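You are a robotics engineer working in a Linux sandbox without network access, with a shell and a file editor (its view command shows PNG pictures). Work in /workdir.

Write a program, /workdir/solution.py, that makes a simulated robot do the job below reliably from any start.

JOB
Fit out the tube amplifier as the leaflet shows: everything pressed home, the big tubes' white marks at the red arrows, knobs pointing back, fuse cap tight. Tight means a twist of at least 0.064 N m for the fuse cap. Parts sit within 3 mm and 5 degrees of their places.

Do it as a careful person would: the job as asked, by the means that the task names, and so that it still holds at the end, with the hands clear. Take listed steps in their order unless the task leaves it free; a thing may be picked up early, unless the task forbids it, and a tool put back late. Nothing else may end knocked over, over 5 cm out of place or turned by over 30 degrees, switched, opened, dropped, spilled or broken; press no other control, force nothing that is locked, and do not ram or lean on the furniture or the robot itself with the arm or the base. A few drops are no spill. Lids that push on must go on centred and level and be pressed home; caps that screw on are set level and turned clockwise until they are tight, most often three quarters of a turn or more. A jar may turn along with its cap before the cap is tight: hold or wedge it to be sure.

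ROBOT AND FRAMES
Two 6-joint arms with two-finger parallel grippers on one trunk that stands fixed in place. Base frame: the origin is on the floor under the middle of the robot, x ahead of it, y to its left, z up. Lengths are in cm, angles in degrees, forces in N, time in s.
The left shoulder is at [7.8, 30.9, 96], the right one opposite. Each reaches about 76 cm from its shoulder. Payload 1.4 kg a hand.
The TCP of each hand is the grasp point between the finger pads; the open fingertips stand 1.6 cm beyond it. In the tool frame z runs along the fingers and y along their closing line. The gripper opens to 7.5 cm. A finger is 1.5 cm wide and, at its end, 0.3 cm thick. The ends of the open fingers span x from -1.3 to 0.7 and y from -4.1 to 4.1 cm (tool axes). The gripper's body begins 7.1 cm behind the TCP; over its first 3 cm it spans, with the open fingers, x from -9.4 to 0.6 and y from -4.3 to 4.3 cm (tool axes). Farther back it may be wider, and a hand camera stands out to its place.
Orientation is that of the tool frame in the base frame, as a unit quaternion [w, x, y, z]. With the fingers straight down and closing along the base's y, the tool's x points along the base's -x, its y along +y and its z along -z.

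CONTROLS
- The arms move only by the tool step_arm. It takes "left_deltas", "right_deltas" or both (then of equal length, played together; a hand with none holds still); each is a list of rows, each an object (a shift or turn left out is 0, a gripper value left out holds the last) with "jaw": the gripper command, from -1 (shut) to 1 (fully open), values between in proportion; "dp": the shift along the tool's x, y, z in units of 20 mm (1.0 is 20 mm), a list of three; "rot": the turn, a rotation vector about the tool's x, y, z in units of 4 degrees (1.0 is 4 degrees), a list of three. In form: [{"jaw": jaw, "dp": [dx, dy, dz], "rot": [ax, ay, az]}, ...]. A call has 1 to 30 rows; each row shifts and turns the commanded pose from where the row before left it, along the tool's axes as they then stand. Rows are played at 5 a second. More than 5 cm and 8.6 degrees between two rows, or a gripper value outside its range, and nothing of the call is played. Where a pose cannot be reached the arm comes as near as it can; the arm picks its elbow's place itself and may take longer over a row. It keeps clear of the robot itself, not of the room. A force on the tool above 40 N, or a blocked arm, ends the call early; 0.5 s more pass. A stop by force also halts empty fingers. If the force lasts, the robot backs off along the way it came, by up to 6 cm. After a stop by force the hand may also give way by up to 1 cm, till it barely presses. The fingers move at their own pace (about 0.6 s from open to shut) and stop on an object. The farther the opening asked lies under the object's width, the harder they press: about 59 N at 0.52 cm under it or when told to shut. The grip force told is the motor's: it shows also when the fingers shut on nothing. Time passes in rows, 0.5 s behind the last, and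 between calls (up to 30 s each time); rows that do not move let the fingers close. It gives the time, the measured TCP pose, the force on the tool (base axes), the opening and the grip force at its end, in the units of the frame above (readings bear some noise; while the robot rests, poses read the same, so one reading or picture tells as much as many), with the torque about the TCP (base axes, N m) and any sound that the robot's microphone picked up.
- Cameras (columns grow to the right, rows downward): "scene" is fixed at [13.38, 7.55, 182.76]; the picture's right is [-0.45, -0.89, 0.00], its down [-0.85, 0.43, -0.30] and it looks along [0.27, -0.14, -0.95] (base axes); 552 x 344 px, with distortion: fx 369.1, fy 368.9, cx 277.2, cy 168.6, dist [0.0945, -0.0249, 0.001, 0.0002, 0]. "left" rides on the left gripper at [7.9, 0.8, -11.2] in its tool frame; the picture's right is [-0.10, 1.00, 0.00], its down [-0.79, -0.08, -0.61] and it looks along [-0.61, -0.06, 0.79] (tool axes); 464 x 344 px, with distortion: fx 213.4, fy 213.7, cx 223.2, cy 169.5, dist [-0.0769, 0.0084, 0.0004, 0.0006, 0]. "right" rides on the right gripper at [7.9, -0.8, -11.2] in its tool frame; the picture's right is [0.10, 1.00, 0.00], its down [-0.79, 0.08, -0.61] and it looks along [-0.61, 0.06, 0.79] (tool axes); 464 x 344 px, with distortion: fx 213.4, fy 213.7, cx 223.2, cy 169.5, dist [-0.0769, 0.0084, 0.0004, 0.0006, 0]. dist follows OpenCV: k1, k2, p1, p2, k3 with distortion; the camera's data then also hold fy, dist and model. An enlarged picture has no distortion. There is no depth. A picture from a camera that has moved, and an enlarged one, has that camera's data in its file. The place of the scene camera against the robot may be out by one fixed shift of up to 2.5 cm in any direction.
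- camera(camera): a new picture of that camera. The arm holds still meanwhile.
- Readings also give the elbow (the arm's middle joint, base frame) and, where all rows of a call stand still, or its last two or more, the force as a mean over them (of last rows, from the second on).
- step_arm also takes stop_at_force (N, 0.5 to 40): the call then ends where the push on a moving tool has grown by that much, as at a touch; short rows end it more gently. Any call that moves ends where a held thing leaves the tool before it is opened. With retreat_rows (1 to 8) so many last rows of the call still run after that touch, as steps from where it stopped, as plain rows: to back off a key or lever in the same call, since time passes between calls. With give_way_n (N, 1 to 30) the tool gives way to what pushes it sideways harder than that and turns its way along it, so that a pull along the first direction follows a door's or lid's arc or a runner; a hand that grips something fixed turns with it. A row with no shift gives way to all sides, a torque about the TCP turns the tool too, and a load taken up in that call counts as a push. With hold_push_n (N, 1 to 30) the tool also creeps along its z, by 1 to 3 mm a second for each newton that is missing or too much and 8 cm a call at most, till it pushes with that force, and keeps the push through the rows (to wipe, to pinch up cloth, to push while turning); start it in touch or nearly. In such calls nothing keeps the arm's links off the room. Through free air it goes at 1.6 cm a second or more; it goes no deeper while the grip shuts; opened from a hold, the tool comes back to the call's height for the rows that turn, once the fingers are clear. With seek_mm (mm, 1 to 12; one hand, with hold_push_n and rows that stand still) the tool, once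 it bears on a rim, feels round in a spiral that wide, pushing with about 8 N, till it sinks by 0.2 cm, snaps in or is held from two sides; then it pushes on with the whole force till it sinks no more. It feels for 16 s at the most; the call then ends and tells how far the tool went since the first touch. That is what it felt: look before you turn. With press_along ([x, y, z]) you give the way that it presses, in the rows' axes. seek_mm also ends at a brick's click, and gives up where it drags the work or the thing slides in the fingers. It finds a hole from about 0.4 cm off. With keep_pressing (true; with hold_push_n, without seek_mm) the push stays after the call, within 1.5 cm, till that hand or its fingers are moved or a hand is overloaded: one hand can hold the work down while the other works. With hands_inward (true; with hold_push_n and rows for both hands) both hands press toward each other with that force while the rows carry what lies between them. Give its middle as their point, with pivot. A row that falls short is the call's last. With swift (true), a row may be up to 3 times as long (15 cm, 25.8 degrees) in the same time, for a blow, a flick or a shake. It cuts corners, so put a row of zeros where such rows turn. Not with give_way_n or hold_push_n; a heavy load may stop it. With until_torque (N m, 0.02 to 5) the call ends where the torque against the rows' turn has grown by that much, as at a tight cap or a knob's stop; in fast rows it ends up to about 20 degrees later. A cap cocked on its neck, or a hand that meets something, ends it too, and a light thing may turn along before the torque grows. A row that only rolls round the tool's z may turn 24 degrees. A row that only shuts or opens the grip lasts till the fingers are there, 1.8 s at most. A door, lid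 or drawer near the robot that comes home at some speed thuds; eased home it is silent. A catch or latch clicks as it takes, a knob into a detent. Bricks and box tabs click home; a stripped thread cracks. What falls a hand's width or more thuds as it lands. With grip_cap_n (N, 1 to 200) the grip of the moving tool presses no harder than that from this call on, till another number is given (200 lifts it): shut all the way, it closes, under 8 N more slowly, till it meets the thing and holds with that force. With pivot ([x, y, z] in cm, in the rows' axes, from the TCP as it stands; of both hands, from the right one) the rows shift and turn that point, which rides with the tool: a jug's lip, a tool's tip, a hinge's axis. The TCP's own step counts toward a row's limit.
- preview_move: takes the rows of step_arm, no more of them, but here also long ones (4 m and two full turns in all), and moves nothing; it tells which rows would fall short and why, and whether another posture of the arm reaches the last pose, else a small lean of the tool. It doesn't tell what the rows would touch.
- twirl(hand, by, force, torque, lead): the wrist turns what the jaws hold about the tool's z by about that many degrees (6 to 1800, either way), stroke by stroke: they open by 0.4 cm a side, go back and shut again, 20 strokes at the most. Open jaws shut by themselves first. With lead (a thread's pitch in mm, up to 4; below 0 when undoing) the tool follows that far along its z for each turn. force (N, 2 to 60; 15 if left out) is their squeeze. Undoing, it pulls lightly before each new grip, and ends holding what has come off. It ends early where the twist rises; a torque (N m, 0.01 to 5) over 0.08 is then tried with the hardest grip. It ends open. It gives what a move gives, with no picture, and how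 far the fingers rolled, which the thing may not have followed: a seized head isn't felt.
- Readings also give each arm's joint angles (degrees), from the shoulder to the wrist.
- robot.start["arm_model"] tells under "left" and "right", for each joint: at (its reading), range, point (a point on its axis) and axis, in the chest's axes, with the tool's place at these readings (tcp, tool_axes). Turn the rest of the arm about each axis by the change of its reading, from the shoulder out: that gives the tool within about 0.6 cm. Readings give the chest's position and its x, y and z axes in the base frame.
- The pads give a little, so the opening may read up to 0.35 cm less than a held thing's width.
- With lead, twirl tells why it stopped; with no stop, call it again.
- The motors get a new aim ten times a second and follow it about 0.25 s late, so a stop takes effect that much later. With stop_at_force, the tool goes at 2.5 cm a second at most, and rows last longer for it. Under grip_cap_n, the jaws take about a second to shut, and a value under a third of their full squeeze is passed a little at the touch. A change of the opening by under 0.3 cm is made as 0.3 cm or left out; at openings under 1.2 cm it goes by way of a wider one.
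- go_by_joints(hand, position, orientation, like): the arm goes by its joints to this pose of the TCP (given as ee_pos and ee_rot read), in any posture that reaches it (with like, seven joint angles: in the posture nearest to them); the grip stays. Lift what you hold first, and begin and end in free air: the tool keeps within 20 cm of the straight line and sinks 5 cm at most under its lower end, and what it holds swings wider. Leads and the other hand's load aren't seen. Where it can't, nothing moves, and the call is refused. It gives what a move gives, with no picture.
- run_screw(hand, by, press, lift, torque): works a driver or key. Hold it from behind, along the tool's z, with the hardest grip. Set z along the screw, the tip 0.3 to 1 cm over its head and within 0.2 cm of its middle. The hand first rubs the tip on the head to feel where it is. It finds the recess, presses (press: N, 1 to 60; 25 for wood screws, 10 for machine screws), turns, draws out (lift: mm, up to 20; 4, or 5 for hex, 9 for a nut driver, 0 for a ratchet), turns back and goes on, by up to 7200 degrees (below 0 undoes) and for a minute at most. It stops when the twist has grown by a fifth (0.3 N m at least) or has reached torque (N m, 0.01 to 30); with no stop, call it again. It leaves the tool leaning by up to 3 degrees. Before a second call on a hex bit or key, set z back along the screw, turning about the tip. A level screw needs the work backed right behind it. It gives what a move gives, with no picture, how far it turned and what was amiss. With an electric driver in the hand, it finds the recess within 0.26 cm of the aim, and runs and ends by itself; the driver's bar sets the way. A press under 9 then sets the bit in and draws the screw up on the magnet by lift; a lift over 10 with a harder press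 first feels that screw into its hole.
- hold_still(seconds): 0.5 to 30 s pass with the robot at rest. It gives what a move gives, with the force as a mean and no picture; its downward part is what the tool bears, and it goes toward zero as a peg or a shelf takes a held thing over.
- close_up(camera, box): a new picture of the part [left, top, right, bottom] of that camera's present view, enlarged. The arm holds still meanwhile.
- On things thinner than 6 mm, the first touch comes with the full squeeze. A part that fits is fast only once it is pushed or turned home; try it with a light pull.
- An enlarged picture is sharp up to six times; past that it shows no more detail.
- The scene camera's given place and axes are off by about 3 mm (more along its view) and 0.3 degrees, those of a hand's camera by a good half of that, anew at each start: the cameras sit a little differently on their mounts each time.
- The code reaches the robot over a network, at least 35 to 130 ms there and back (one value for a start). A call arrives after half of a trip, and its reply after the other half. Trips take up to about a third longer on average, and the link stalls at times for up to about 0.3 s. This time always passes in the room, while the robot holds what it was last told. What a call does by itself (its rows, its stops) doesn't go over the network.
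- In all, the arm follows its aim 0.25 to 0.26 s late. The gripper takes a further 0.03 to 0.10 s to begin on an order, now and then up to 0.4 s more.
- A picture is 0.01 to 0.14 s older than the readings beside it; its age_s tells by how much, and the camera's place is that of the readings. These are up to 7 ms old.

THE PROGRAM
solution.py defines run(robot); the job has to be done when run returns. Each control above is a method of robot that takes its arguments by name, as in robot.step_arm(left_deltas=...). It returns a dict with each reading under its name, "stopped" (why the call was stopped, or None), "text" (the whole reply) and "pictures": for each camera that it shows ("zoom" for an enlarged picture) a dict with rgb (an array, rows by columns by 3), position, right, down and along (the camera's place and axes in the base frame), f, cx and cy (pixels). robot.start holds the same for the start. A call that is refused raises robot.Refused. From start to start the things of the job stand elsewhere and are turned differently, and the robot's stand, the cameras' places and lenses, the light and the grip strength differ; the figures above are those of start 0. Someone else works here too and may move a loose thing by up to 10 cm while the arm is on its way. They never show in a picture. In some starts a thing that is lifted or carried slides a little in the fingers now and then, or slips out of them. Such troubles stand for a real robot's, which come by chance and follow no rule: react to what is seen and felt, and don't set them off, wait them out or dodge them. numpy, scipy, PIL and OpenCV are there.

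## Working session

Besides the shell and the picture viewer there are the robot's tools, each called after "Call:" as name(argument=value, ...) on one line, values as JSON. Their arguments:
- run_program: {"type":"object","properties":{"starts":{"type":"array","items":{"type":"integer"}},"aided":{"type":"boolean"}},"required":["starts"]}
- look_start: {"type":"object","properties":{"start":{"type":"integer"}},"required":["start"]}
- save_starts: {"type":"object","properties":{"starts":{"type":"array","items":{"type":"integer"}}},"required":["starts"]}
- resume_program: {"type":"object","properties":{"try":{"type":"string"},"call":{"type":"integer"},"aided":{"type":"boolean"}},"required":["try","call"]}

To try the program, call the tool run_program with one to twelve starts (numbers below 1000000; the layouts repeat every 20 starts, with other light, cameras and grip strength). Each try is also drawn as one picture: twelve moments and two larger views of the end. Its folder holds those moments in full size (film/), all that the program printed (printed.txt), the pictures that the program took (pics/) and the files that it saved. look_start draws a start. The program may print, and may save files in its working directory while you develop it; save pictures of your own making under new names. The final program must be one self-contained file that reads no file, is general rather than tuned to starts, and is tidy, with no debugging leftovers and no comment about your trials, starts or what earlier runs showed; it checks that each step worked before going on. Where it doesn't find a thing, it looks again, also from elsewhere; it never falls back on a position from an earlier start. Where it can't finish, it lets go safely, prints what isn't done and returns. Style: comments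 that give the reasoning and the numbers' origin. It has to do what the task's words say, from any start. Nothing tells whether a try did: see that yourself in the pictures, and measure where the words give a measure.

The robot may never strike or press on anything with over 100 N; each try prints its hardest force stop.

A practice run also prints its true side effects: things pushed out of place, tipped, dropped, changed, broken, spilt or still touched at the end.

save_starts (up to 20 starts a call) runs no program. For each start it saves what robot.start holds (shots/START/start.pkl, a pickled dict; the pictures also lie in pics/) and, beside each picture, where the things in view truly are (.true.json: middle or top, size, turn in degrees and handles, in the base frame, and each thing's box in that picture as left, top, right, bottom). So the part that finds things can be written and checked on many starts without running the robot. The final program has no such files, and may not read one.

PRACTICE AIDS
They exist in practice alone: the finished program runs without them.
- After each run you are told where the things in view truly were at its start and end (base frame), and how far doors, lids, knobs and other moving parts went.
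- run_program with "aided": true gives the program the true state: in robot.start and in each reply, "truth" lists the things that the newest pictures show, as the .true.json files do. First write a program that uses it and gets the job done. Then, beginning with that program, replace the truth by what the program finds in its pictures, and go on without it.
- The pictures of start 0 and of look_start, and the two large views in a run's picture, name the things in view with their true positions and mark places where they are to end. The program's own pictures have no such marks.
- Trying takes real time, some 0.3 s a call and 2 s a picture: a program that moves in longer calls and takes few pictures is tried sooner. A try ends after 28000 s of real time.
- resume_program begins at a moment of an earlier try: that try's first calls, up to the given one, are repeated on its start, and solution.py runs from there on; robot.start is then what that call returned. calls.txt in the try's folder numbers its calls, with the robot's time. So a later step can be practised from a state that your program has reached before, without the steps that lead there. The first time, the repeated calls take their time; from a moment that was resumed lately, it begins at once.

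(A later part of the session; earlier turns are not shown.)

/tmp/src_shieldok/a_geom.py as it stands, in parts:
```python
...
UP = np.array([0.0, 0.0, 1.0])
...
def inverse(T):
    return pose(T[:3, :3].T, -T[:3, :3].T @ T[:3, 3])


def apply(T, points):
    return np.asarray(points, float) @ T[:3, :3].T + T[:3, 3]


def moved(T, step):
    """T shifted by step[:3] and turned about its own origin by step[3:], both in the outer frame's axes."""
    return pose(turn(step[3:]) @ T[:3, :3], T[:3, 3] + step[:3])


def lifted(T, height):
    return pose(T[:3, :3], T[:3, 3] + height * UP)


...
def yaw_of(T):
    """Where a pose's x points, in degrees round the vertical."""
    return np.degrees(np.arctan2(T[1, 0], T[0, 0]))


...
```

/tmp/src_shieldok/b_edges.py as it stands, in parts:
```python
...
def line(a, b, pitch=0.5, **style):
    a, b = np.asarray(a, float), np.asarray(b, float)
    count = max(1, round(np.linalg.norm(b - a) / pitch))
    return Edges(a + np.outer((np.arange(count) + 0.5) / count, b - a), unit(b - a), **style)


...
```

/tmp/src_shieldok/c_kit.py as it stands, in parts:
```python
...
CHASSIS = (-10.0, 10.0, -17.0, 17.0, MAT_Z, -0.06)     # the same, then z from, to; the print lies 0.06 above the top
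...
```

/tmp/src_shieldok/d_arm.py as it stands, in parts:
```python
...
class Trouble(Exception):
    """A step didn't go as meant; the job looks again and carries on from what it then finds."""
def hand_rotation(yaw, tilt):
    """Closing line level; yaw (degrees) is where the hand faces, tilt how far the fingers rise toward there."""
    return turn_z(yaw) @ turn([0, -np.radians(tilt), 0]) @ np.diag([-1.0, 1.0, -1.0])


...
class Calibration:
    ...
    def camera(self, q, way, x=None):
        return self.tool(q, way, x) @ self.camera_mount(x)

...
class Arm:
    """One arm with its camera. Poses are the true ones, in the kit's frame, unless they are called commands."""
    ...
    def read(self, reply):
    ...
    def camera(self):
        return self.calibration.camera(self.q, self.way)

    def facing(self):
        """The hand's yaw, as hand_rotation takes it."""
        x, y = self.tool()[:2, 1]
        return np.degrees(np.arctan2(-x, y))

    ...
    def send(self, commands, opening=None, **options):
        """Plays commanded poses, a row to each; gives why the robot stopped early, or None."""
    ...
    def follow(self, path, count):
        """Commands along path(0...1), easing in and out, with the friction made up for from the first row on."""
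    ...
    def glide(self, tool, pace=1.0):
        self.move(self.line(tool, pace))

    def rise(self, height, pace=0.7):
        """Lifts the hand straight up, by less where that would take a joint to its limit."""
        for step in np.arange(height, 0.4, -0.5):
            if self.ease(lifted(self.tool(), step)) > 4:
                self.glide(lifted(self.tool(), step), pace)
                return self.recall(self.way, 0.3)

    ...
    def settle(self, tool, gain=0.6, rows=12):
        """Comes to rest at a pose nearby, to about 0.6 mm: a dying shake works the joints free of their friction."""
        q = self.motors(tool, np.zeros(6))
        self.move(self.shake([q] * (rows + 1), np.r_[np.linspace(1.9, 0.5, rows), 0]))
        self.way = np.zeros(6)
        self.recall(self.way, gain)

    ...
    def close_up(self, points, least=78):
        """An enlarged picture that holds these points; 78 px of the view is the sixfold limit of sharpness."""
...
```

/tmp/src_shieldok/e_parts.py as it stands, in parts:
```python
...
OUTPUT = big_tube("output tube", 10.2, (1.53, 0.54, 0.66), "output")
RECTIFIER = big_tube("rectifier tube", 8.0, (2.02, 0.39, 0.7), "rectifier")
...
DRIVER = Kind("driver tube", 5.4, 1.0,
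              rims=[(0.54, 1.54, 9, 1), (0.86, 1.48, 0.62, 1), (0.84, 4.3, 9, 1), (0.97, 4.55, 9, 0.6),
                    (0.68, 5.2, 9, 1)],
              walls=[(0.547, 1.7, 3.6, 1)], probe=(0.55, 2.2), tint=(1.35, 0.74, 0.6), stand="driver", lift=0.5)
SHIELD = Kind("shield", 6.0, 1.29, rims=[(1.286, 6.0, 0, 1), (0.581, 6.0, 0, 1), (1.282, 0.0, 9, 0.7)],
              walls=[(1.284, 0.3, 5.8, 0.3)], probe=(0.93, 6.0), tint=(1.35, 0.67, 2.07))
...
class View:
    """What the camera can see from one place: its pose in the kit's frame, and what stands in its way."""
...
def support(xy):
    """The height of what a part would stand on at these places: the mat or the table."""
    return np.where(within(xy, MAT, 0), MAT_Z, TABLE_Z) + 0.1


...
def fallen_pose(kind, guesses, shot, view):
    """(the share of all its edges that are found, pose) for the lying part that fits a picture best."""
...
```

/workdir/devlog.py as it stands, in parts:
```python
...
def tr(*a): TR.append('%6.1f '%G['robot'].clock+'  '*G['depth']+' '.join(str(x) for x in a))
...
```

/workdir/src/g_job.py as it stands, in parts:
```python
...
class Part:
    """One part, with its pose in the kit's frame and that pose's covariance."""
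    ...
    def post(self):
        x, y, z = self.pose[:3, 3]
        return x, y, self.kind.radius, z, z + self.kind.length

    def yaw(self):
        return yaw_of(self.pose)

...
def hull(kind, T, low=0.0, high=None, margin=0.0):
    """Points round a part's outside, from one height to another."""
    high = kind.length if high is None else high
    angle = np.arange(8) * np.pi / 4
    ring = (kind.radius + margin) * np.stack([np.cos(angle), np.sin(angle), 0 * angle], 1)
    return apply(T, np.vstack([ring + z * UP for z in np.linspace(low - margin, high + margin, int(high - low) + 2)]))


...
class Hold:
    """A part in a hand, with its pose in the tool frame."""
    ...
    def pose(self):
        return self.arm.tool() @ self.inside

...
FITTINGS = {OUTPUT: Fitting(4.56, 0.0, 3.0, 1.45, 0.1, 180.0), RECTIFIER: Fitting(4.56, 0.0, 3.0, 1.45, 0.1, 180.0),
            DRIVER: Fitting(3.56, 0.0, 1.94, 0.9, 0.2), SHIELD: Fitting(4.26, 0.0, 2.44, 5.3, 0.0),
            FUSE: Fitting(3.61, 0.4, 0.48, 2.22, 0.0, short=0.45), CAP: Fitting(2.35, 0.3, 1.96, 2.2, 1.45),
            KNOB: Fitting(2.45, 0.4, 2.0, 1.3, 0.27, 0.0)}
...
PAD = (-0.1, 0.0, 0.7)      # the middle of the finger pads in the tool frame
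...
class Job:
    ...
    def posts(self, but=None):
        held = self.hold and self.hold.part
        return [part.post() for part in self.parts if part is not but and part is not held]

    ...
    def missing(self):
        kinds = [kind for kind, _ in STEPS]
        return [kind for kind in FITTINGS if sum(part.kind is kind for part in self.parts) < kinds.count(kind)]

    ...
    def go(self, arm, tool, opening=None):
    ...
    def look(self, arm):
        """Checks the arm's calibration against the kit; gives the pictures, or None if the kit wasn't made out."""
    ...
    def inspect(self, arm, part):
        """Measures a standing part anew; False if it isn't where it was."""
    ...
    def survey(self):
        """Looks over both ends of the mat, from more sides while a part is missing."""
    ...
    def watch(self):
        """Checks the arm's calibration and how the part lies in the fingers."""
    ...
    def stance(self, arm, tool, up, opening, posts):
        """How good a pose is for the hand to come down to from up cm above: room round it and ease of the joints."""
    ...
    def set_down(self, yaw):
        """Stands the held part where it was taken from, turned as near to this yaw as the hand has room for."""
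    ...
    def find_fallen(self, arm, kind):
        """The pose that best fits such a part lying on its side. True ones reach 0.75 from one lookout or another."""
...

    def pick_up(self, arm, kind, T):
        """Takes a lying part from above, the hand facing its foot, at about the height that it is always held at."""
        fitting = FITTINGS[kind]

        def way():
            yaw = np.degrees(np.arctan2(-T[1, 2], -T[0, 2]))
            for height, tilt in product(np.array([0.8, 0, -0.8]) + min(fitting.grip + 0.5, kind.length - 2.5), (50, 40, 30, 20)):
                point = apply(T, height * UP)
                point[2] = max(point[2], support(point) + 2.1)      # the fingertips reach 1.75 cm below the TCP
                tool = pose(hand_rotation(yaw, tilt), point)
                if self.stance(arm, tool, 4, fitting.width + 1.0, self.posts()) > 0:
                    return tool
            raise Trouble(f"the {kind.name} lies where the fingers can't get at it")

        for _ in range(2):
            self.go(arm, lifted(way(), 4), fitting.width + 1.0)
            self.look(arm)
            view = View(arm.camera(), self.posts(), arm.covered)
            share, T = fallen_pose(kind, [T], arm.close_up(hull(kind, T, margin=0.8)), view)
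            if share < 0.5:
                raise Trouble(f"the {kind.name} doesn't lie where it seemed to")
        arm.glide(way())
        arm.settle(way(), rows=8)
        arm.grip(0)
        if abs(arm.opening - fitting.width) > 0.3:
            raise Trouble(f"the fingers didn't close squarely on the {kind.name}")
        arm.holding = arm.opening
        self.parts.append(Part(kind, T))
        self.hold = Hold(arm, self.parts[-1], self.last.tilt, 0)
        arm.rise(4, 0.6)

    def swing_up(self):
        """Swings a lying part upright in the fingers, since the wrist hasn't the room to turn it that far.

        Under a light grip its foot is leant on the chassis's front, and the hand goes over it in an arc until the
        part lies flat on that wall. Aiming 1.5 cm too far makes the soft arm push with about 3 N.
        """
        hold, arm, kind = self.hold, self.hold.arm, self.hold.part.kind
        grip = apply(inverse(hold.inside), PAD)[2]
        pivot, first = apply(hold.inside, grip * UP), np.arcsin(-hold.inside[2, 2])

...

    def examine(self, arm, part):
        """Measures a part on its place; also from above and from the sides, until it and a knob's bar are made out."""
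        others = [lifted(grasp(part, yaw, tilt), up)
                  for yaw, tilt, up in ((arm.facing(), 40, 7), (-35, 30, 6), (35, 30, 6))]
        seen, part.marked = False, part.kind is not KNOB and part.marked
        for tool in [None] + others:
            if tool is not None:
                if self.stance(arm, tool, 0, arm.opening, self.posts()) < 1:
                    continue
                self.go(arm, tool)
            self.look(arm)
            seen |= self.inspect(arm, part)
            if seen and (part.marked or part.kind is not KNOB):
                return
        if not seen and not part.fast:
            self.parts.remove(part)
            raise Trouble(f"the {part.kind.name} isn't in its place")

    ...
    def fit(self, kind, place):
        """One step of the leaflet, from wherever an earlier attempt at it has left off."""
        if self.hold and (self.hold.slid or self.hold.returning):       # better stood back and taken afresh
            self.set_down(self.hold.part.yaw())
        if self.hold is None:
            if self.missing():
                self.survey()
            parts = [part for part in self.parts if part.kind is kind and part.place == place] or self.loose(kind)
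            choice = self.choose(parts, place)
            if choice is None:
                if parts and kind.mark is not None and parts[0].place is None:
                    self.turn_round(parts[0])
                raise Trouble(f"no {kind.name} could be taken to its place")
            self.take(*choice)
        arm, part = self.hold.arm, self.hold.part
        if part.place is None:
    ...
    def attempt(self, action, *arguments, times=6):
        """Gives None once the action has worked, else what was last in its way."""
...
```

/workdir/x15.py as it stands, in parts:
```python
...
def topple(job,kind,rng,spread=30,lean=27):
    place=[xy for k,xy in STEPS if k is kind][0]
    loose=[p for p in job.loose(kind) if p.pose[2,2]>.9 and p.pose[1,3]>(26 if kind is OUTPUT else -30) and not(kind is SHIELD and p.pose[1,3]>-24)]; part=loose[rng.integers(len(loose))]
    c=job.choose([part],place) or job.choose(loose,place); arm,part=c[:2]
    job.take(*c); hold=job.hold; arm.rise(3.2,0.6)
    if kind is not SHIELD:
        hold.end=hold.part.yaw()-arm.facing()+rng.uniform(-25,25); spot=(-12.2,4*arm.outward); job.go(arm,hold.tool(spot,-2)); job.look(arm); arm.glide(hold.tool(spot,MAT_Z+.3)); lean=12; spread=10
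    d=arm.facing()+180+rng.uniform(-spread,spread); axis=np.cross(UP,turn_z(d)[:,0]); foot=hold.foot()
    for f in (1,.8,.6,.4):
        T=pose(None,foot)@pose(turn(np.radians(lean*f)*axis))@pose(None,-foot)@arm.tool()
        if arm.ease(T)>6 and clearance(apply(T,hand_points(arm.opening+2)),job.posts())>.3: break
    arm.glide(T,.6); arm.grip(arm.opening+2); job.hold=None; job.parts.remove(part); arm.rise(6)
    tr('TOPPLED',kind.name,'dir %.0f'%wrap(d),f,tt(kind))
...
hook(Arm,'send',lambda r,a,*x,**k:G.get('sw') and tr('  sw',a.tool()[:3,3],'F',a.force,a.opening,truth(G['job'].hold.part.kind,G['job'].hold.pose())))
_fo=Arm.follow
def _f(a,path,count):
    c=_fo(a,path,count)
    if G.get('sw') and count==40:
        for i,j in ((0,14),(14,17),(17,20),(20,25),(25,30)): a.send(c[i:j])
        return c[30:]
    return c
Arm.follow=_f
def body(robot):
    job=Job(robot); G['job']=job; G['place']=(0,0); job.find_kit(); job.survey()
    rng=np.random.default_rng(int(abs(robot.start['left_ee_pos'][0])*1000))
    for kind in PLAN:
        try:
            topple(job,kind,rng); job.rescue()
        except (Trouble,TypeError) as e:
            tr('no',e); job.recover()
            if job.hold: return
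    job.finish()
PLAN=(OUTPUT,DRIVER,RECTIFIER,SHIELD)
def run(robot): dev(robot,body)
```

```bash
cd /workdir; cp -r src /tmp/src_ctx11; python3 - <<'EOF'
import re
p='src/g_job.py'
s=open(p).read()
a=s.index('    def pick_up(self, arm, kind, T):')
b=s.index('    def examine(self, arm, part):')
new='''    def pick_up(self, arm, kind, T):
        """Takes a lying part from above, the hand facing its foot, and gives the pose that the hand took it in."""
        fitting = FITTINGS[kind]
        heights = min(fitting.grip + 0.5, kind.length - 2.5) + np.array([0.8, 0, -0.8])

        def way():
            for height, tilt in product(heights, (50, 40, 30, 20)):
                point = apply(T, height * UP)
                point[2] = max(point[2], support(point) + 2.1)      # the fingertips reach 1.75 cm below the TCP
                tool = pose(hand_rotation(np.degrees(np.arctan2(-T[1, 2], -T[0, 2])), tilt), point)
                if self.stance(arm, tool, 4, fitting.width + 1.0, self.posts()) > 0:
                    return tool
            raise Trouble(f"the {kind.name} lies where the fingers can't get at it")

        for _ in range(2):
            self.go(arm, lifted(way(), 4), fitting.width + 1.0)
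            self.look(arm)
            view = View(arm.camera(), self.posts(), arm.covered)
            share, T = fallen_pose(kind, [T], arm.close_up(hull(kind, T, margin=0.8)), view)
            if share < 0.5:
                raise Trouble(f"the {kind.name} doesn't lie where it seemed to")
        tool = way()
        arm.glide(tool)
        arm.settle(tool, rows=8)
        arm.grip(0)
        if abs(arm.opening - fitting.width) > 0.3:
            raise Trouble(f"the fingers didn't close squarely on the {kind.name}")
        arm.holding = arm.opening
        self.parts.append(Part(kind, T))
        self.hold = Hold(arm, self.parts[-1], self.last.tilt, 0)
        self.hold.origin = self.last.origin
        return tool

    def swing_up(self):
        """Swings a lying part upright in the fingers, since the wrist hasn't the room to turn it that far.

        Under a light grip its foot is leant on the chassis's front, and the hand goes over it in an arc until the
        part lies flat on that wall. Aiming 1.8 cm too far makes the soft arm push with about 3 N.
        """
        hold, arm, kind = self.hold, self.hold.arm, self.hold.part.kind
        grip = apply(inverse(hold.inside), PAD)[2]
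        pivot, first = apply(hold.inside, grip * UP), np.arcsin(-hold.inside[2, 2])
        in_front = [post[1] for post in self.posts() if post[0] < CHASSIS[0]]
        y = max(arm.outward * np.array([5, 0, 10, -5]), key=lambda y: np.abs(in_front - y).min(initial=7))

        def tool(t):
            slope = np.interp(t, [0.25, 0.7], [first, np.pi / 2])
            R = hand_rotation(0, np.interp(t, [0.5, 0.7, 1], [0, 15, hold.tilt]))
            reach = grip * np.cos(slope) + kind.radius * np.sin(slope) ** 2
            x = CHASSIS[0] - reach + np.interp(t, [0, 0.25], [-1.5, 1.8])
            z = np.interp(t, [0.25, 0.5, 0.7], [grip * np.sin(first) - 3.6, grip - 2.3, 0.8])
            return pose(R, (x, y, z) - R @ pivot)

        arm.rise(4, 0.6)
        self.go(arm, tool(0))
        self.look(arm)
        arm.grip(0, 1)
        arm.send(arm.follow(tool, 40))
        upright = pose(None, (CHASSIS[0] - kind.radius, *apply(arm.tool(), pivot)[1:] - [0, grip]))
        hold.inside = hold.expected = hold.taken = inverse(arm.tool()) @ upright
        hold.covariance = np.diag(np.r_[0.3, 0.1, 0.3, np.radians([2, 6, 2])] ** 2)
        arm.grip(0)
        arm.holding = FITTINGS[kind].width
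        arm.glide(moved(arm.tool(), np.array([-1.5, 0, 1, 0, 0, 0])), 0.5)
        self.watch()

    def lay_back(self, tool):
        """Lays the part down where it was picked up; under a light grip it swings flat as it meets the ground."""
        arm, part = self.hold.arm, self.hold.part
        self.go(arm, lifted(tool, part.kind.length))
        arm.grip(0, 1)
        arm.send(arm.line(tool, 0.5))
        arm.grip(FITTINGS[part.kind].width + 1.0)
        self.parts.remove(part)
        self.hold = None
        arm.rise(4)

    def rescue(self):
        """Stands the part that was last in hand where it was taken from, after it has fallen on its side."""
        arm, kind = self.last.arm, self.last.part.kind
        if self.hold is None:
            T = self.find_fallen(arm, kind)
            if T is None:
                raise Trouble(f"the {kind.name} has fallen and isn't to be seen")
            tool = self.pick_up(arm, kind, T)
            try:
                self.swing_up()
            except Trouble:
                if arm.holding:
                    self.lay_back(tool)
                raise
        part = self.hold.part
        self.set_down(yaw_of(self.hold.pose()) + self.last.facing - arm.facing())
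        self.look(arm)
        self.inspect(arm, part)

    def gather(self):
        """Looks for the missing parts. If the last one in hand stands nowhere, it is sought lying down; only tubes
        and shields are long enough to be stood up again."""
        self.survey()
        part = self.last and self.last.part
        if part and part not in self.parts and part.kind in self.missing() and part.kind.length > 5:
            self.attempt(self.rescue, times=3)
            self.last = None

'''
s=s[:a]+new+s[b:]
s=s.replace('''        if self.hold and (self.hold.slid or self.hold.returning):       # better stood back and taken afresh
            self.set_down(self.hold.part.yaw())
        if self.hold is None:
            if self.missing():
                self.survey()
''','''        if self.hold is None and self.missing():
            self.gather()
        if self.hold and (self.hold.slid or self.hold.returning):       # better stood back and taken afresh
            self.set_down(self.hold.part.yaw())
        if self.hold is None:
''')
open(p,'w').write(s)
EOF
sed -n 1,60p src/e_parts.py
```

```text
# ------------------------------------------------------------------ the parts
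# Every part is round. Its frame has the origin at its foot, z up its axis and x toward its white mark.

@dataclass(eq=False)
class Kind:
    """One kind of part. Shapes and colours were measured in enlarged pictures, the fits by touch."""
    name: str
    length: float
    radius: float
    rims: list              # radius, height, radius of the core that hides the rim's far side, weight
    walls: list             # radius, height from, to, weight
    probe: tuple            # radius and height of a ring of plain colour
    tint: tuple             # that colour over the mat's, as red/green, blue/green and green
    stand: str = None       # which stand has holes for it
    lift: float = 0.0       # how high that stand holds its foot
    mark: np.ndarray = None     # the white mark's corners, anticlockwise as seen


def big_tube(name, length, tint, stand):
    return Kind(name, length, 1.65,
                rims=[(1.634, 1.41, 9, 2), (1.65, 3.33, 9, 1), (1.49, 3.585, 9, 0.5), (0.795, 4.215, 9, 1),
                      (1.275, 4.185, 0.9, 1), (1.275, length - 1.775, 9, 1)],
                walls=[(1.63, 1.6, 3.2, 2), (0.803, 4.4, length - 3.2, 0.7)],
                probe=(1.64, 2.3), tint=tint, stand=stand, lift=0.18,
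                mark=np.array([(1.645, -0.33, 1.6), (1.645, 0.33, 1.6), (1.645, 0.33, 3.25), (1.645, -0.33, 3.25)]))


OUTPUT = big_tube("output tube", 10.2, (1.53, 0.54, 0.66), "output")
RECTIFIER = big_tube("rectifier tube", 8.0, (2.02, 0.39, 0.7), "rectifier")
BIG_TUBES = (OUTPUT, RECTIFIER)
DRIVER = Kind("driver tube", 5.4, 1.0,
              rims=[(0.54, 1.54, 9, 1), (0.86, 1.48, 0.62, 1), (0.84, 4.3, 9, 1), (0.97, 4.55, 9, 0.6),
                    (0.68, 5.2, 9, 1)],
              walls=[(0.547, 1.7, 3.6, 1)], probe=(0.55, 2.2), tint=(1.35, 0.74, 0.6), stand="driver", lift=0.5)
SHIELD = Kind("shield", 6.0, 1.29, rims=[(1.286, 6.0, 0, 1), (0.581, 6.0, 0, 1), (1.282, 0.0, 9, 0.7)],
              walls=[(1.284, 0.3, 5.8, 0.3)], probe=(0.93, 6.0), tint=(1.35, 0.67, 2.07))
FUSE = Kind("fuse", 3.2, 0.32,
            rims=[(0.316, 3.17, 0, 1), (0.315, 2.57, 9, 1), (0.315, 0.63, 9, 1), (0.315, 0.02, 9, 1)],
            walls=[(0.317, 0.05, 0.6, 1), (0.29, 0.75, 2.5, 1), (0.317, 2.65, 3.1, 1)],
            probe=(0.3, 2.9), tint=(1.46, 0.59, 1.33), stand="fuse")
CAP = Kind("fuse cap", 2.4, 1.05, rims=[(1.021, 0.0, 9, 1), (0.933, 2.4, 0, 0.7)], walls=[(1.023, 0.1, 2.2, 1)],
           probe=(1.02, 1.2), tint=(4.1, 0.88, 0.28))
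KNOB = Kind("knob", 2.0, 1.25, rims=[(1.24, 0.0, 9, 2), (1.246, 0.31, 1.1, 1), (0.925, 2.02, 0, 0.5)],
            walls=[(1.243, 0.03, 0.28, 2), (1.031, 0.5, 1.8, 0.5)], probe=(1.03, 1.1), tint=(1.2, 0.84, 0.41),
            mark=np.array([(0.12, -0.136, 2.04), (0.95, -0.136, 2.04), (0.95, 0.136, 2.04), (0.12, 0.136, 2.04)]))


class View:
    """What the camera can see from one place: its pose in the kit's frame, and what stands in its way."""

    def __init__(self, camera, posts, covered=None):
        self.camera, self.posts, self.covered = camera, posts, covered
        self.eye, self.inward = camera[:3, 3], inverse(camera)

    def sees(self, points):
        seen = apply(self.inward, points)
        clear = (seen[:, 2] > 3) & ~hidden(self.eye, points, self.posts)
        return clear if self.covered is None else clear & ~self.covered(seen)
```

```bash
cd /workdir; python3 - <<'EOF'
p='src/g_job.py'
s=open(p).read()
s=s.replace('''        arm.grip(0, 1)
        arm.send(arm.follow(tool, 40))
''','''        arc = arm.follow(tool, 40)
        arm.grip(0, 1)
        arm.send(arc)
''')
open(p,'w').write(s)
p='x15.py'
s=open(p).read()
s=s.replace("lean=12; spread=10","lean=12 if kind is not DRIVER else 22; spread=10")
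s=s.replace("topple(job,kind,rng); job.rescue()","topple(job,kind,rng); job.gather(); tr('GATHERED',[k.name for k in job.missing()])")
s=s.replace("PLAN=(OUTPUT,DRIVER,RECTIFIER,SHIELD)","PLAN=(SHIELD,DRIVER,SHIELD)")
s=s.replace('''_fo=Arm.follow
def _f(a,path,count):
    c=_fo(a,path,count)
    if G.get('sw') and count==40:
        for i,j in ((0,14),(14,17),(17,20),(20,25),(25,30)): a.send(c[i:j])
        return c[30:]
    return c
Arm.follow=_f
''','')
open(p,'w').write(s)
EOF
./build.sh x15.py
```

```text
(no output)
```

Call:
run_program(starts=[68,69], aided=true)

```text
start 68: the program ran to its end; ended at 645 s after 643 calls; force stops 0; side effects: none; picture: runs/053_start68/film.png
truly, at the start (base frame, cm): rectifier tube middle [53.0, 30.0, 79.6], turned -55.0 degrees; output tube middle [45.5, 22.5, 80.7], turned -140.0 degrees; output tube middle [45.5, 30.0, 80.7], turned -70.0 degrees; driver tube middle [59.5, -21.5, 78.6], turned -90.0 degrees; driver tube middle [59.5, -26.7, 78.6], turned -90.0 degrees; driver tube middle [59.5, -31.9, 78.6], turned -90.0 degrees; tube shield middle [52.0, -21.1, 78.4], turned -90.0 degrees; tube shield middle [52.0, -26.7, 78.4], turned -90.0 degrees; tube shield middle [52.0, -32.3, 78.4], turned -90.0 degrees; fuse cap middle [60.0, 24.0, 76.6], turned -90.0 degrees; pointer knob middle [43.7, -12.8, 76.4], turned -65.0 degrees; pointer knob middle [43.7, -18.6, 76.4], turned -130.0 degrees; pointer knob middle [43.7, -24.4, 76.4], turned -25.0 degrees; pointer knob middle [43.7, -30.2, 76.4], turned -105.0 degrees
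truly, at the end (base frame, cm): cartridge fuse middle [53.5, 21.5, 77.0], turned -90.0 degrees; rectifier tube middle [53.0, 30.0, 79.6], turned -55.0 degrees; output tube middle [45.5, 22.5, 80.7], turned -140.0 degrees; output tube middle [45.5, 30.0, 80.7], turned -70.0 degrees; driver tube middle [42.5, -2.4, 76.4], turned 99.0 degrees; driver tube middle [59.5, -26.7, 78.6], turned -90.0 degrees; driver tube middle [59.5, -31.9, 78.6], turned -90.0 degrees; tube shield middle [52.0, -21.1, 78.4], turned -90.0 degrees; tube shield middle [47.6, -27.8, 76.7], turned -75.0 degrees; tube shield middle [52.0, -32.3, 78.4], turned -90.0 degrees; fuse cap middle [60.0, 24.0, 76.6], turned -90.0 degrees; pointer knob middle [43.7, -12.8, 76.4], turned -65.0 degrees; pointer knob middle [43.7, -18.6, 76.4], turned -130.0 degrees; pointer knob middle [43.7, -30.2, 76.4], turned -105.0 degrees; amplifier kit board middle [55.0, 0.0, 75.7], turned -90.0 degrees; amplifier chassis middle [58.0, 0.0, 81.2], turned -90.0 degrees
unded_integers.pyx", line 1334, in numpy.random._bounded_integers._rand_int64
ValueError: high <= 0

start 69: the program ran to its end; ended at 474 s after 504 calls; force stops 0; side effects: ta driver is still touched; picture: runs/053_start69/film.png
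truly, at the start (base frame, cm): rectifier tube middle [53.0, 30.0, 79.6], turned -55.0 degrees; output tube middle [45.5, 22.5, 80.7], turned -140.0 degrees; output tube middle [45.5, 30.0, 80.7], turned -70.0 degrees; driver tube middle [59.5, -21.5, 78.6], turned -90.0 degrees; driver tube middle [59.5, -26.7, 78.6], turned -90.0 degrees; driver tube middle [59.5, -31.9, 78.6], turned -90.0 degrees; tube shield middle [52.0, -21.1, 78.4], turned -90.0 degrees; tube shield middle [52.0, -26.7, 78.4], turned -90.0 degrees; tube shield middle [52.0, -32.3, 78.4], turned -90.0 degrees; fuse cap middle [60.0, 24.0, 76.6], turned -90.0 degrees; pointer knob middle [43.7, -12.8, 76.4], turned -65.0 degrees; pointer knob middle [43.7, -18.6, 76.4], turned -130.0 degrees; pointer knob middle [43.7, -24.4, 76.4], turned -25.0 degrees; pointer knob middle [43.7, -30.2, 76.4], turned -105.0 degrees
truly, at the end (base frame, cm): cartridge fuse middle [53.5, 21.5, 77.0], turned -90.0 degrees; rectifier tube middle [53.0, 30.0, 79.6], turned -55.0 degrees; output tube middle [45.5, 22.5, 80.7], turned -140.0 degrees; output tube middle [45.5, 30.0, 80.7], turned -70.0 degrees; driver tube middle [59.5, -21.5, 78.6], turned -90.0 degrees; driver tube middle [59.7, -26.3, 85.9], turned -78.0 degrees; driver tube middle [59.5, -31.9, 78.6], turned -90.0 degrees; tube shield middle [52.0, -21.1, 78.4], turned -90.0 degrees; tube shield middle [43.7, -28.1, 76.6], turned -83.0 degrees; tube shield middle [52.0, -32.3, 78.4], turned -90.0 degrees; fuse cap middle [60.0, 24.0, 76.6], turned -90.0 degrees; pointer knob middle [43.7, -12.8, 76.4], turned -65.0 degrees; pointer knob middle [43.7, -18.6, 76.4], turned -130.0 degrees; pointer knob middle [43.7, -24.4, 76.4], turned -25.0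 degrees; pointer knob middle [41.8, -31.2, 76.4], turned -91.0 degrees; amplifier chassis middle [58.0, 0.0, 81.2], turned -90.0 degrees
unded_integers.pyx", line 1334, in numpy.random._bounded_integers._rand_int64
ValueError: high <= 0
```

```bash
cd /workdir; for s in 68 69; do echo == $s; grep -v -E "inspect|survey|look True|choose|taken" runs/053_start$s/trace.txt | cut -c1-190 | head -70; done
```

```text
== 68
  70.3 TOPPLED shield dir -165 1 [((-6.0, -21.1, -2.0), -90.0, 0), ((-10.3, -27.8, -3.7), -75.0, 90), ((-6.0, -32.3, -2.0), -90.0, 0)]
 131.4 fallen 0.93 c [-10.23 -27.79  -3.72] top-yaw -164 tilt 91 err [ 0.07  0.01 -0.06] tyaw -75.0 tilt 90
 131.4 fallen 0.61 c [-15.81   2.73  -3.81] top-yaw 91 tilt 85 err [-9.81 23.83 -1.85] tyaw -90.0 tilt 0
 134.9 fallen 0.90 c [-10.26 -27.79  -3.69] top-yaw -165 tilt 90 err [ 0.04  0.01 -0.03] tyaw -75.0 tilt 90
 134.9 fallen 0.65 c [-15.88  -2.45  -3.64] top-yaw 91 tilt 86 err [-9.88 18.65 -1.68] tyaw -90.0 tilt 0
 139.8 fallen 0.62 c [-10.36 -27.71  -3.48] top-yaw -167 tilt 87 err [-0.06  0.09  0.18] tyaw -75.0 tilt 90
 146.5 fallen 0.87 c [-10.3  -27.81  -3.61] top-yaw -165 tilt 90 err [ 0.   -0.01  0.05] tyaw -75.0 tilt 90
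 151.2 fallen 0.87 c [-10.25 -27.78  -3.67] top-yaw -165 tilt 90 err [ 0.05  0.02 -0.01] tyaw -75.0 tilt 90
 151.2 fallen 0.63 c [-16.64   2.17  -2.8 ] top-yaw 81 tilt 107 err [-10.64  23.27  -0.84] tyaw -90.0 tilt 0
 156.0 fallen 0.96 c [-10.24 -27.8   -3.72] top-yaw -164 tilt 90 err [ 0.06  0.   -0.06] tyaw -75.0 tilt 90
 156.0 fallen 0.62 c [-16.45  -4.52  -3.32] top-yaw -90 tilt 91 err [-10.45  16.58  -1.36] tyaw -90.0 tilt 0
 162.1 fallen 0.77 c [-10.22 -27.77  -3.68] top-yaw -165 tilt 90 err [ 0.08  0.03 -0.02] tyaw -75.0 tilt 90
 163.8 fallen 0.76 c [-10.22 -27.77  -3.67] top-yaw -165 tilt 90 err [ 0.08  0.03 -0.01] tyaw -75.0 tilt 90
 170.2 picked 2.44 c [-10.22 -27.77  -3.67] top-yaw -165 tilt 90 err [-0.02  0.13 -0.01] tyaw -74.0 tilt 90
 172.6   sw [-11.42 -28.29   1.36] F [-0.4  0.  -1.3] 2.44 err [ 0.01  0.13 -0.  ] tyaw -74.0 tilt 90
 180.1   sw [-14.23  -5.26   0.5 ] F [-2.  -0.9  0.5] 2.44 err [-0.02  0.2   0.07] tyaw -101.0 tilt 40
 180.1 TROUBLE swing_up a pose is out of reach
 196.6 RECOVER
 203.8 fallen 0.94 c [-10.23 -27.88  -3.71] top-yaw -165 tilt 91 err [ 0.07  0.02 -0.05] tyaw -75.0 tilt 90
 203.8 fallen 0.62 c [-15.84   2.28  -3.76] top-yaw 89 tilt 93 err [-9.84 23.38 -1.8 ] tyaw -90.0 tilt 0
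 207.3 fallen 0.87 c [-10.26 -27.87  -3.66] top-yaw -165 tilt 90 err [0.04 0.03 0.  ] tyaw -75.0 tilt 90
 207.3 fallen 0.65 c [-15.95  -0.95  -3.3 ] top-yaw 88 tilt 98 err [-9.95 20.15 -1.34] tyaw -90.0 tilt 0
 207.3 fallen 0.63 c [-16.03  -6.94  -3.01] top-yaw 84 tilt 111 err [-10.03  14.16  -1.05] tyaw -90.0 tilt 0
 212.4 fallen 0.64 c [-10.35 -27.76  -3.45] top-yaw -167 tilt 87 err [-0.05  0.14  0.21] tyaw -75.0 tilt 90
 219.2 fallen 0.84 c [-10.29 -27.9   -3.59] top-yaw -165 tilt 90 err [0.01 0.   0.07] tyaw -75.0 tilt 90
 224.0 fallen 0.91 c [-10.25 -27.87  -3.67] top-yaw -165 tilt 90 err [ 0.05  0.03 -0.01] tyaw -75.0 tilt 90
 224.0 fallen 0.62 c [-16.44   2.31  -3.22] top-yaw 84 tilt 101 err [-10.44  23.41  -1.26] tyaw -90.0 tilt 0
 224.0 fallen 0.62 c [-16.54   0.35  -2.99] top-yaw 80 tilt 109 err [-10.54  21.45  -1.03] tyaw -90.0 tilt 0
 228.7 fallen 0.98 c [-10.23 -27.87  -3.72] top-yaw -165 tilt 90 err [ 0.07  0.03 -0.06] tyaw -75.0 tilt 90
 228.7 fallen 0.62 c [-15.88  -4.52  -3.27] top-yaw -90 tilt 91 err [-9.88 16.58 -1.31] tyaw -90.0 tilt 0
 234.9 fallen 0.77 c [-10.29 -27.85  -3.65] top-yaw -165 tilt 90 err [0.01 0.05 0.01] tyaw -75.0 tilt 90
 236.6 fallen 0.79 c [-10.21 -27.85  -3.67] top-yaw -165 tilt 90 err [ 0.09  0.05 -0.01] tyaw -75.0 tilt 90
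 243.2 picked 2.41 c [-10.21 -27.85  -3.67] top-yaw -165 tilt 90 err [ 0.09  0.05 -0.01] tyaw -75.0 tilt 90
 245.6   sw [-11.39 -28.13   1.21] F [ 0.3  0.7 -1.1] 2.41 err [ 0.01  0.03 -0.01] tyaw -75.0 tilt 90
 252.9   sw [-14.53  -5.36   0.07] F [-2.3 -1.4 -0.3] 2.41 err [ 0.   -0.05  0.08] tyaw -108.0 tilt 40
 252.9 TROUBLE swing_up a pose is out of reach
 270.4 RECOVER
 277.6 fallen 0.96 c [-10.2 -27.9  -3.7] top-yaw -165 tilt 90 err [ 0.    0.   -0.04] tyaw -75.0 tilt 90
 277.6 fallen 0.66 c [-15.99   2.77  -3.22] top-yaw 87 tilt 99 err [-9.99 23.87 -1.26] tyaw -90.0 tilt 0
 281.2 fallen 0.84 c [-10.21 -27.9   -3.67] top-yaw -165 tilt 90 err [-0.01 -0.   -0.01] tyaw -75.0 tilt 90
 281.2 fallen 0.61 c [-15.95  -0.66  -3.33] top-yaw 87 tilt 101 err [-9.95 20.44 -1.37] tyaw -90.0 tilt 0
 281.2 fallen 0.62 c [-15.87  -6.31  -3.66] top-yaw 90 tilt 89 err [-9.87 14.79 -1.7 ] tyaw -90.0 tilt 0
 286.3 fallen 0.65 c [-10.28 -27.82  -3.51] top-yaw -166 tilt 88 err [-0.08  0.08  0.15] tyaw -75.0 tilt 90
 293.1 fallen 0.78 c [-10.2  -27.85  -3.74] top-yaw -166 tilt 92 err [-0.    0.05 -0.08] tyaw -75.0 tilt 90
 297.9 fallen 0.89 c [-10.19 -27.89  -3.68] top-yaw -165 tilt 90 err [ 0.01  0.01 -0.02] tyaw -75.0 tilt 90
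 297.9 fallen 0.62 c [-16.17   2.51  -3.76] top-yaw 89 tilt 93 err [-10.17  23.61  -1.8 ] tyaw -90.0 tilt 0
 297.9 fallen 0.64 c [-16.46   0.52  -3.14] top-yaw 81 tilt 108 err [-10.46  21.62  -1.18] tyaw -90.0 tilt 0
 302.6 fallen 0.96 c [-10.18 -27.91  -3.73] top-yaw -165 tilt 90 err [ 0.02 -0.01 -0.07] tyaw -75.0 tilt 90
 302.6 fallen 0.67 c [-16.25  -4.5   -3.72] top-yaw 90 tilt 90 err [-10.25  16.6   -1.76] tyaw -90.0 tilt 0
 308.6 fallen 0.76 c [-10.16 -27.88  -3.67] top-yaw -165 tilt 90 err [ 0.04  0.02 -0.01] tyaw -75.0 tilt 90
 310.3 fallen 0.77 c [-10.17 -27.89  -3.67] top-yaw -165 tilt 90 err [ 0.03  0.01 -0.01] tyaw -75.0 tilt 90
 316.6 picked 2.4 c [-10.17 -27.89  -3.67] top-yaw -165 tilt 90 err [-0.07  0.01 -0.11] tyaw -75.0 tilt 90
 319.0   sw [-11.31 -28.34   1.07] F [ 0.5 -0.7 -1.1] 2.4 err [-0.1   0.01 -0.08] tyaw -75.0 tilt 90
 326.3   sw [-14.61  -5.54   0.27] F [-2.9 -1.2  0. ] 2.4 err [-0.16  0.17  0.06] tyaw -115.0 tilt 40
 326.3 TROUBLE swing_up a pose is out of reach
 342.9 RECOVER
 347.2 GATHERED ['shield']
 387.0 TOPPLED driver tube dir -168 0.8 [((-15.8, -1.9, -4.0), 98.0, 91), ((1.5, -26.7, -1.8), -90.0, 0), ((1.5, -31.9, -1.8), -90.0, 0)]
 455.2 fallen 0.86 c [-15.74  -1.89  -3.88] top-yaw -171 tilt 89 err [0.06 0.01 0.08] tyaw 98.0 tilt 91
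 471.2 fallen 0.86 c [-15.69  -1.81  -3.93] top-yaw -172 tilt 90 err [0.11 0.09 0.03] tyaw 98.0 tilt 91
 480.5 fallen 0.67 c [-15.98  -1.77  -3.85] top-yaw -172 tilt 88 err [-0.18  0.13  0.11] tyaw 98.0 tilt 91
 482.2 fallen 0.65 c [-15.67  -1.67  -3.98] top-yaw -172 tilt 89 err [ 0.13  0.23 -0.02] tyaw 98.0 tilt 91
 488.2 picked 1.9 c [-15.67  -1.67  -3.98] top-yaw -172 tilt 89 err [ 0.03  0.23 -0.02] tyaw 97.0 tilt 90
 490.6   sw [-15.83  -1.63   1.29] F [-0.2  0.3 -1.6] 1.9 err [0.05 0.3  0.04] tyaw 98.0 tilt 90
 495.6   sw [-13.14  -4.89  -0.44] F [-2.6 -0.8 -0.5] 1.9 err [-0.07  0.12 -0.14] tyaw 79.0 tilt 40
 495.6 TROUBLE swing_up a pose is out of reach
 510.4 RECOVER
 520.6 fallen 0.81 c [-15.6   -1.92  -3.97] top-yaw -172 tilt 90 err [ 0.1   0.08 -0.01] tyaw 98.0 tilt 90
 532.1 fallen 0.67 c [  1.72 -18.22  -3.65] top-yaw -178 tilt 87 err [ 0.22  8.48 -1.89] tyaw -90.0 tilt 0
 536.7 fallen 0.88 c [-15.55  -1.86  -4.02] top-yaw -172 tilt 90 err [ 0.15  0.14 -0.06] tyaw 98.0 tilt 90
== 69
  71.4 TOPPLED shield dir -163 1 [((-6.0, -21.1, -2.0), -90.0, 0), ((-10.1, -27.9, -3.7), -73.0, 90), ((-6.0, -32.3, -2.0), -90.0, 0)]
 132.6 fallen 0.96 c [-10.13 -27.85  -3.71] top-yaw -163 tilt 90 err [-0.03  0.05 -0.05] tyaw -73.0 tilt 90
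 132.6 fallen 0.61 c [-15.81   2.27  -3.84] top-yaw 90 tilt 90 err [-9.81 23.37 -1.88] tyaw -90.0 tilt 0
 136.5 fallen 0.91 c [-10.14 -27.86  -3.69] top-yaw -163 tilt 90 err [-0.04  0.04 -0.03] tyaw -73.0 tilt 90
 136.5 fallen 0.61 c [-15.98  -1.53  -3.24] top-yaw 87 tilt 101 err [-9.98 19.57 -1.28] tyaw -90.0 tilt 0
 141.5 fallen 0.65 c [-10.15 -27.82  -3.61] top-yaw -163 tilt 90 err [-0.05  0.08  0.05] tyaw -73.0 tilt 90
 148.6 fallen 0.93 c [-10.18 -27.87  -3.66] top-yaw -164 tilt 90 err [-0.08  0.03  0.  ] tyaw -73.0 tilt 90
 153.3 fallen 0.92 c [-10.12 -27.85  -3.69] top-yaw -163 tilt 90 err [-0.02  0.05 -0.03] tyaw -73.0 tilt 90
 158.2 fallen 0.93 c [-10.14 -27.85  -3.71] top-yaw -163 tilt 90 err [-0.04  0.05 -0.05] tyaw -73.0 tilt 90
 164.5 fallen 0.73 c [-10.08 -27.85  -3.69] top-yaw -164 tilt 90 err [ 0.02  0.05 -0.03] tyaw -73.0 tilt 90
 166.3 fallen 0.76 c [-10.09 -27.85  -3.69] top-yaw -164 tilt 90 err [ 0.01  0.05 -0.03] tyaw -73.0 tilt 90
 172.3 picked 2.46 c [-10.09 -27.85  -3.69] top-yaw -164 tilt 90 err [ 0.11 -0.05 -0.03] tyaw -74.0 tilt 90
 174.8   sw [-11.35 -28.21   1.08] F [ 0.1  0.4 -1.9] 2.46 err [ 0.03 -0.03 -0.03] tyaw -74.0 tilt 91
 182.7   sw [-14.39  -5.05   0.39] F [1.3 2.  0.7] 2.46 err [0.02 0.03 0.02] tyaw -103.0 tilt 41
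 185.2   sw [-14.72  -5.15  -0.1 ] F [-0.4  0.2  0.7] 2.52 err [-0.23  0.01 -0.07] tyaw -103.0 tilt 41
 194.6   sw [-9.86 -4.78  1.8 ] F [1.1 0.4 0.4] 2.46 err [3.03 0.11 0.74] tyaw -112.0 tilt 44
 195.6   sw [-9.89 -4.76  1.79] F [ 0.7 -0.3 -0.5] 2.35 err [0.29 0.12 0.05] tyaw -112.0 tilt 44
 197.4   sw [-11.16  -4.56   2.86] F [ 1.   1.1 -0.5] 2.35 err [0.23 0.12 0.11] tyaw -112.0 tilt 44
 197.4 TROUBLE watch the shield can't be made out in the fingers
 213.5 RECOVER
 224.4 fallen 0.77 c [-14.2  -28.01  -3.69] top-yaw -173 tilt 90 err [-0.    0.09  0.07] tyaw -83.0 tilt 90
 229.5 fallen 0.81 c [-14.19 -27.97  -3.63] top-yaw -172 tilt 91 err [0.01 0.13 0.13] tyaw -83.0 tilt 90
 236.5 fallen 0.74 c [-14.28 -28.15  -3.47] top-yaw -171 tilt 86 err [-0.08 -0.05  0.29] tyaw -83.0 tilt 90
 241.3 fallen 0.74 c [-14.18 -28.    -3.74] top-yaw -172 tilt 91 err [0.02 0.1  0.02] tyaw -83.0 tilt 90
 245.9 TROUBLE pick_up the shield lies where the fingers can't get at it
 245.9 RECOVER
 257.5 fallen 0.74 c [-14.19 -28.02  -3.74] top-yaw -173 tilt 90 err [0.01 0.08 0.02] tyaw -83.0 tilt 90
 262.7 fallen 0.82 c [-14.19 -27.96  -3.63] top-yaw -172 tilt 90 err [0.01 0.14 0.13] tyaw -83.0 tilt 90
 269.8 fallen 0.73 c [-14.28 -28.14  -3.5 ] top-yaw -171 tilt 86 err [-0.08 -0.04  0.26] tyaw -83.0 tilt 90
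 274.8 fallen 0.70 c [-14.18 -28.01  -3.75] top-yaw -172 tilt 91 err [0.02 0.09 0.01] tyaw -83.0 tilt 90
 279.5 TROUBLE pick_up the shield lies where the fingers can't get at it
 279.5 RECOVER
 285.1 GATHERED ['shield']
 320.3 TOPPLED driver tube dir 176 0.8 [((1.5, -21.5, -1.8), -90.0, 0), ((-15.5, -3.6, -4.0), -105.0, 90), ((1.5, -31.9, -1.8), -90.0, 0)]
 395.0 fallen 0.88 c [-15.37  -3.48  -3.95] top-yaw 165 tilt 91 err [0.13 0.12 0.01] tyaw -105.0 tilt 90
 421.5 fallen 0.71 c [-15.54  -3.36  -3.83] top-yaw 165 tilt 89 err [-0.04  0.24  0.13] tyaw -105.0 tilt 90
 423.3 fallen 0.62 c [-15.64  -3.36  -3.78] top-yaw 165 tilt 90 err [-0.14  0.24  0.18] tyaw -105.0 tilt 90
 429.3 picked 1.91 c [-15.64  -3.36  -3.78] top-yaw 165 tilt 90 err [-0.24  0.24  0.18] tyaw -105.0 tilt 90
 431.7   sw [-15.77  -3.32   1.09] F [-0.8 -0.1 -1.3] 1.91 err [-0.29  0.22  0.18] tyaw -105.0 tilt 90
 436.9   sw [-13.15  -4.79  -0.51] F [ 0.   0.8 -0.1] 1.91 err [-0.13  0.07  0.25] tyaw -81.0 tilt 40
 439.2   sw [-13.38  -5.    -0.93] F [-2.  -1.4  0.4] 1.97 err [-0.16  0.06  0.34] tyaw -81.0 tilt 40
 449.1   sw [-10.04  -4.78   1.89] F [-0.5 -0.2  1. ] 1.97 err [ 0.66 -0.01  0.08] tyaw -80.0 tilt 36
 450.6   sw [-10.04  -4.79   1.88] F [-0.2  1.2  0. ] 1.91 err [-0.3  -0.03  0.51] tyaw -80.0 tilt 37
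 452.4   sw [-11.39  -4.58   2.92] F [ 1.5  1.6 -1. ] 1.91 err [-0.35  0.09  0.55] tyaw -80.0 tilt 36
 452.4 watch sh 0.71/54 [None, 0.68] SLID [5.5, 0.3] - [-13.41  -4.61  -0.37] y-0.6 t25.4 err [-0.25  0.04  0.23] tyaw -80.0 tilt 36 | raw [-0.   -0.    0.   -0.01  0.   -0.01]
 452.4 swung 1.91 c [-12.25  -4.66   2.07] top-yaw -3 tilt 25 err [-0.25  0.04  0.23] tyaw -80.0 tilt 36
 460.2 watch sh 0.70/53  SLID [8.7, 0.6] - [  1.55 -26.32  -1.11] y-0.9 t9.9 err [ 0.21 -0.03  0.01] tyaw -78.0 tilt 11 | raw [ 0.   -0.   -0.   -0.01  0.02 -0.02]
 460.2 TROUBLE enter the driver tube has slid too far in the fingers for the arm to make up for it
 460.2 RECOVER
 462.7  aim [  1.56 -26.32  -1.07] F [-1.   0.4  2.7]
 466.9 RESYNC [-0.29  1.78  1.43  3.72 -0.23 -0.01]
 466.9 look False sh 1.00/11 inn [0. 0. 0. 0. 0. 0.]
 466.9 watch sh 0.82/62  SLID [2.8] - [  3.42 -26.22   2.84] y-1.9 t5.3 err [ 0.27 -0.04 -0.11] tyaw -78.0 tilt 6 | raw [-0.08  0.01 -0.01 -0.05  1.35  0.97]
 466.9 TROUBLE enter the driver tube has slid too far in the fingers for the arm to make up for it
 466.9 RECOVER
 469.4  aim [  3.43 -26.19   2.84] F [1.2 0.3 4. ]
 471.0 RESYNC [ 0.21 -1.68 -0.33 -1.95  0.19 -0.1 ]
 471.0 TROUBLE enter the driver tube has slid too far in the fingers for the arm to make up for it
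 471.0 RECOVER
 472.6  aim [  2.49 -26.28   2.19] F [0.8 0.2 1.9]
 474.2 RESYNC [ 0.2  -0.45 -0.09 -1.95  0.3  -0.11]
 474.2 GATHERED ['shield']
 474.2 Traceback (most recent call last):
  File "solution.py", line 2237, in dev
    try: body(robot)
         ~~~~^^^^^^^
  File "solution.py", line 2276, in body
    topple(job,kind,rng); job.gather(); tr('GATHERED',[k.name for k in job.missing()])
    ~~~~~~^^^^^^^^^^^^^^
  File "solution.py", line 2244, in topple
```

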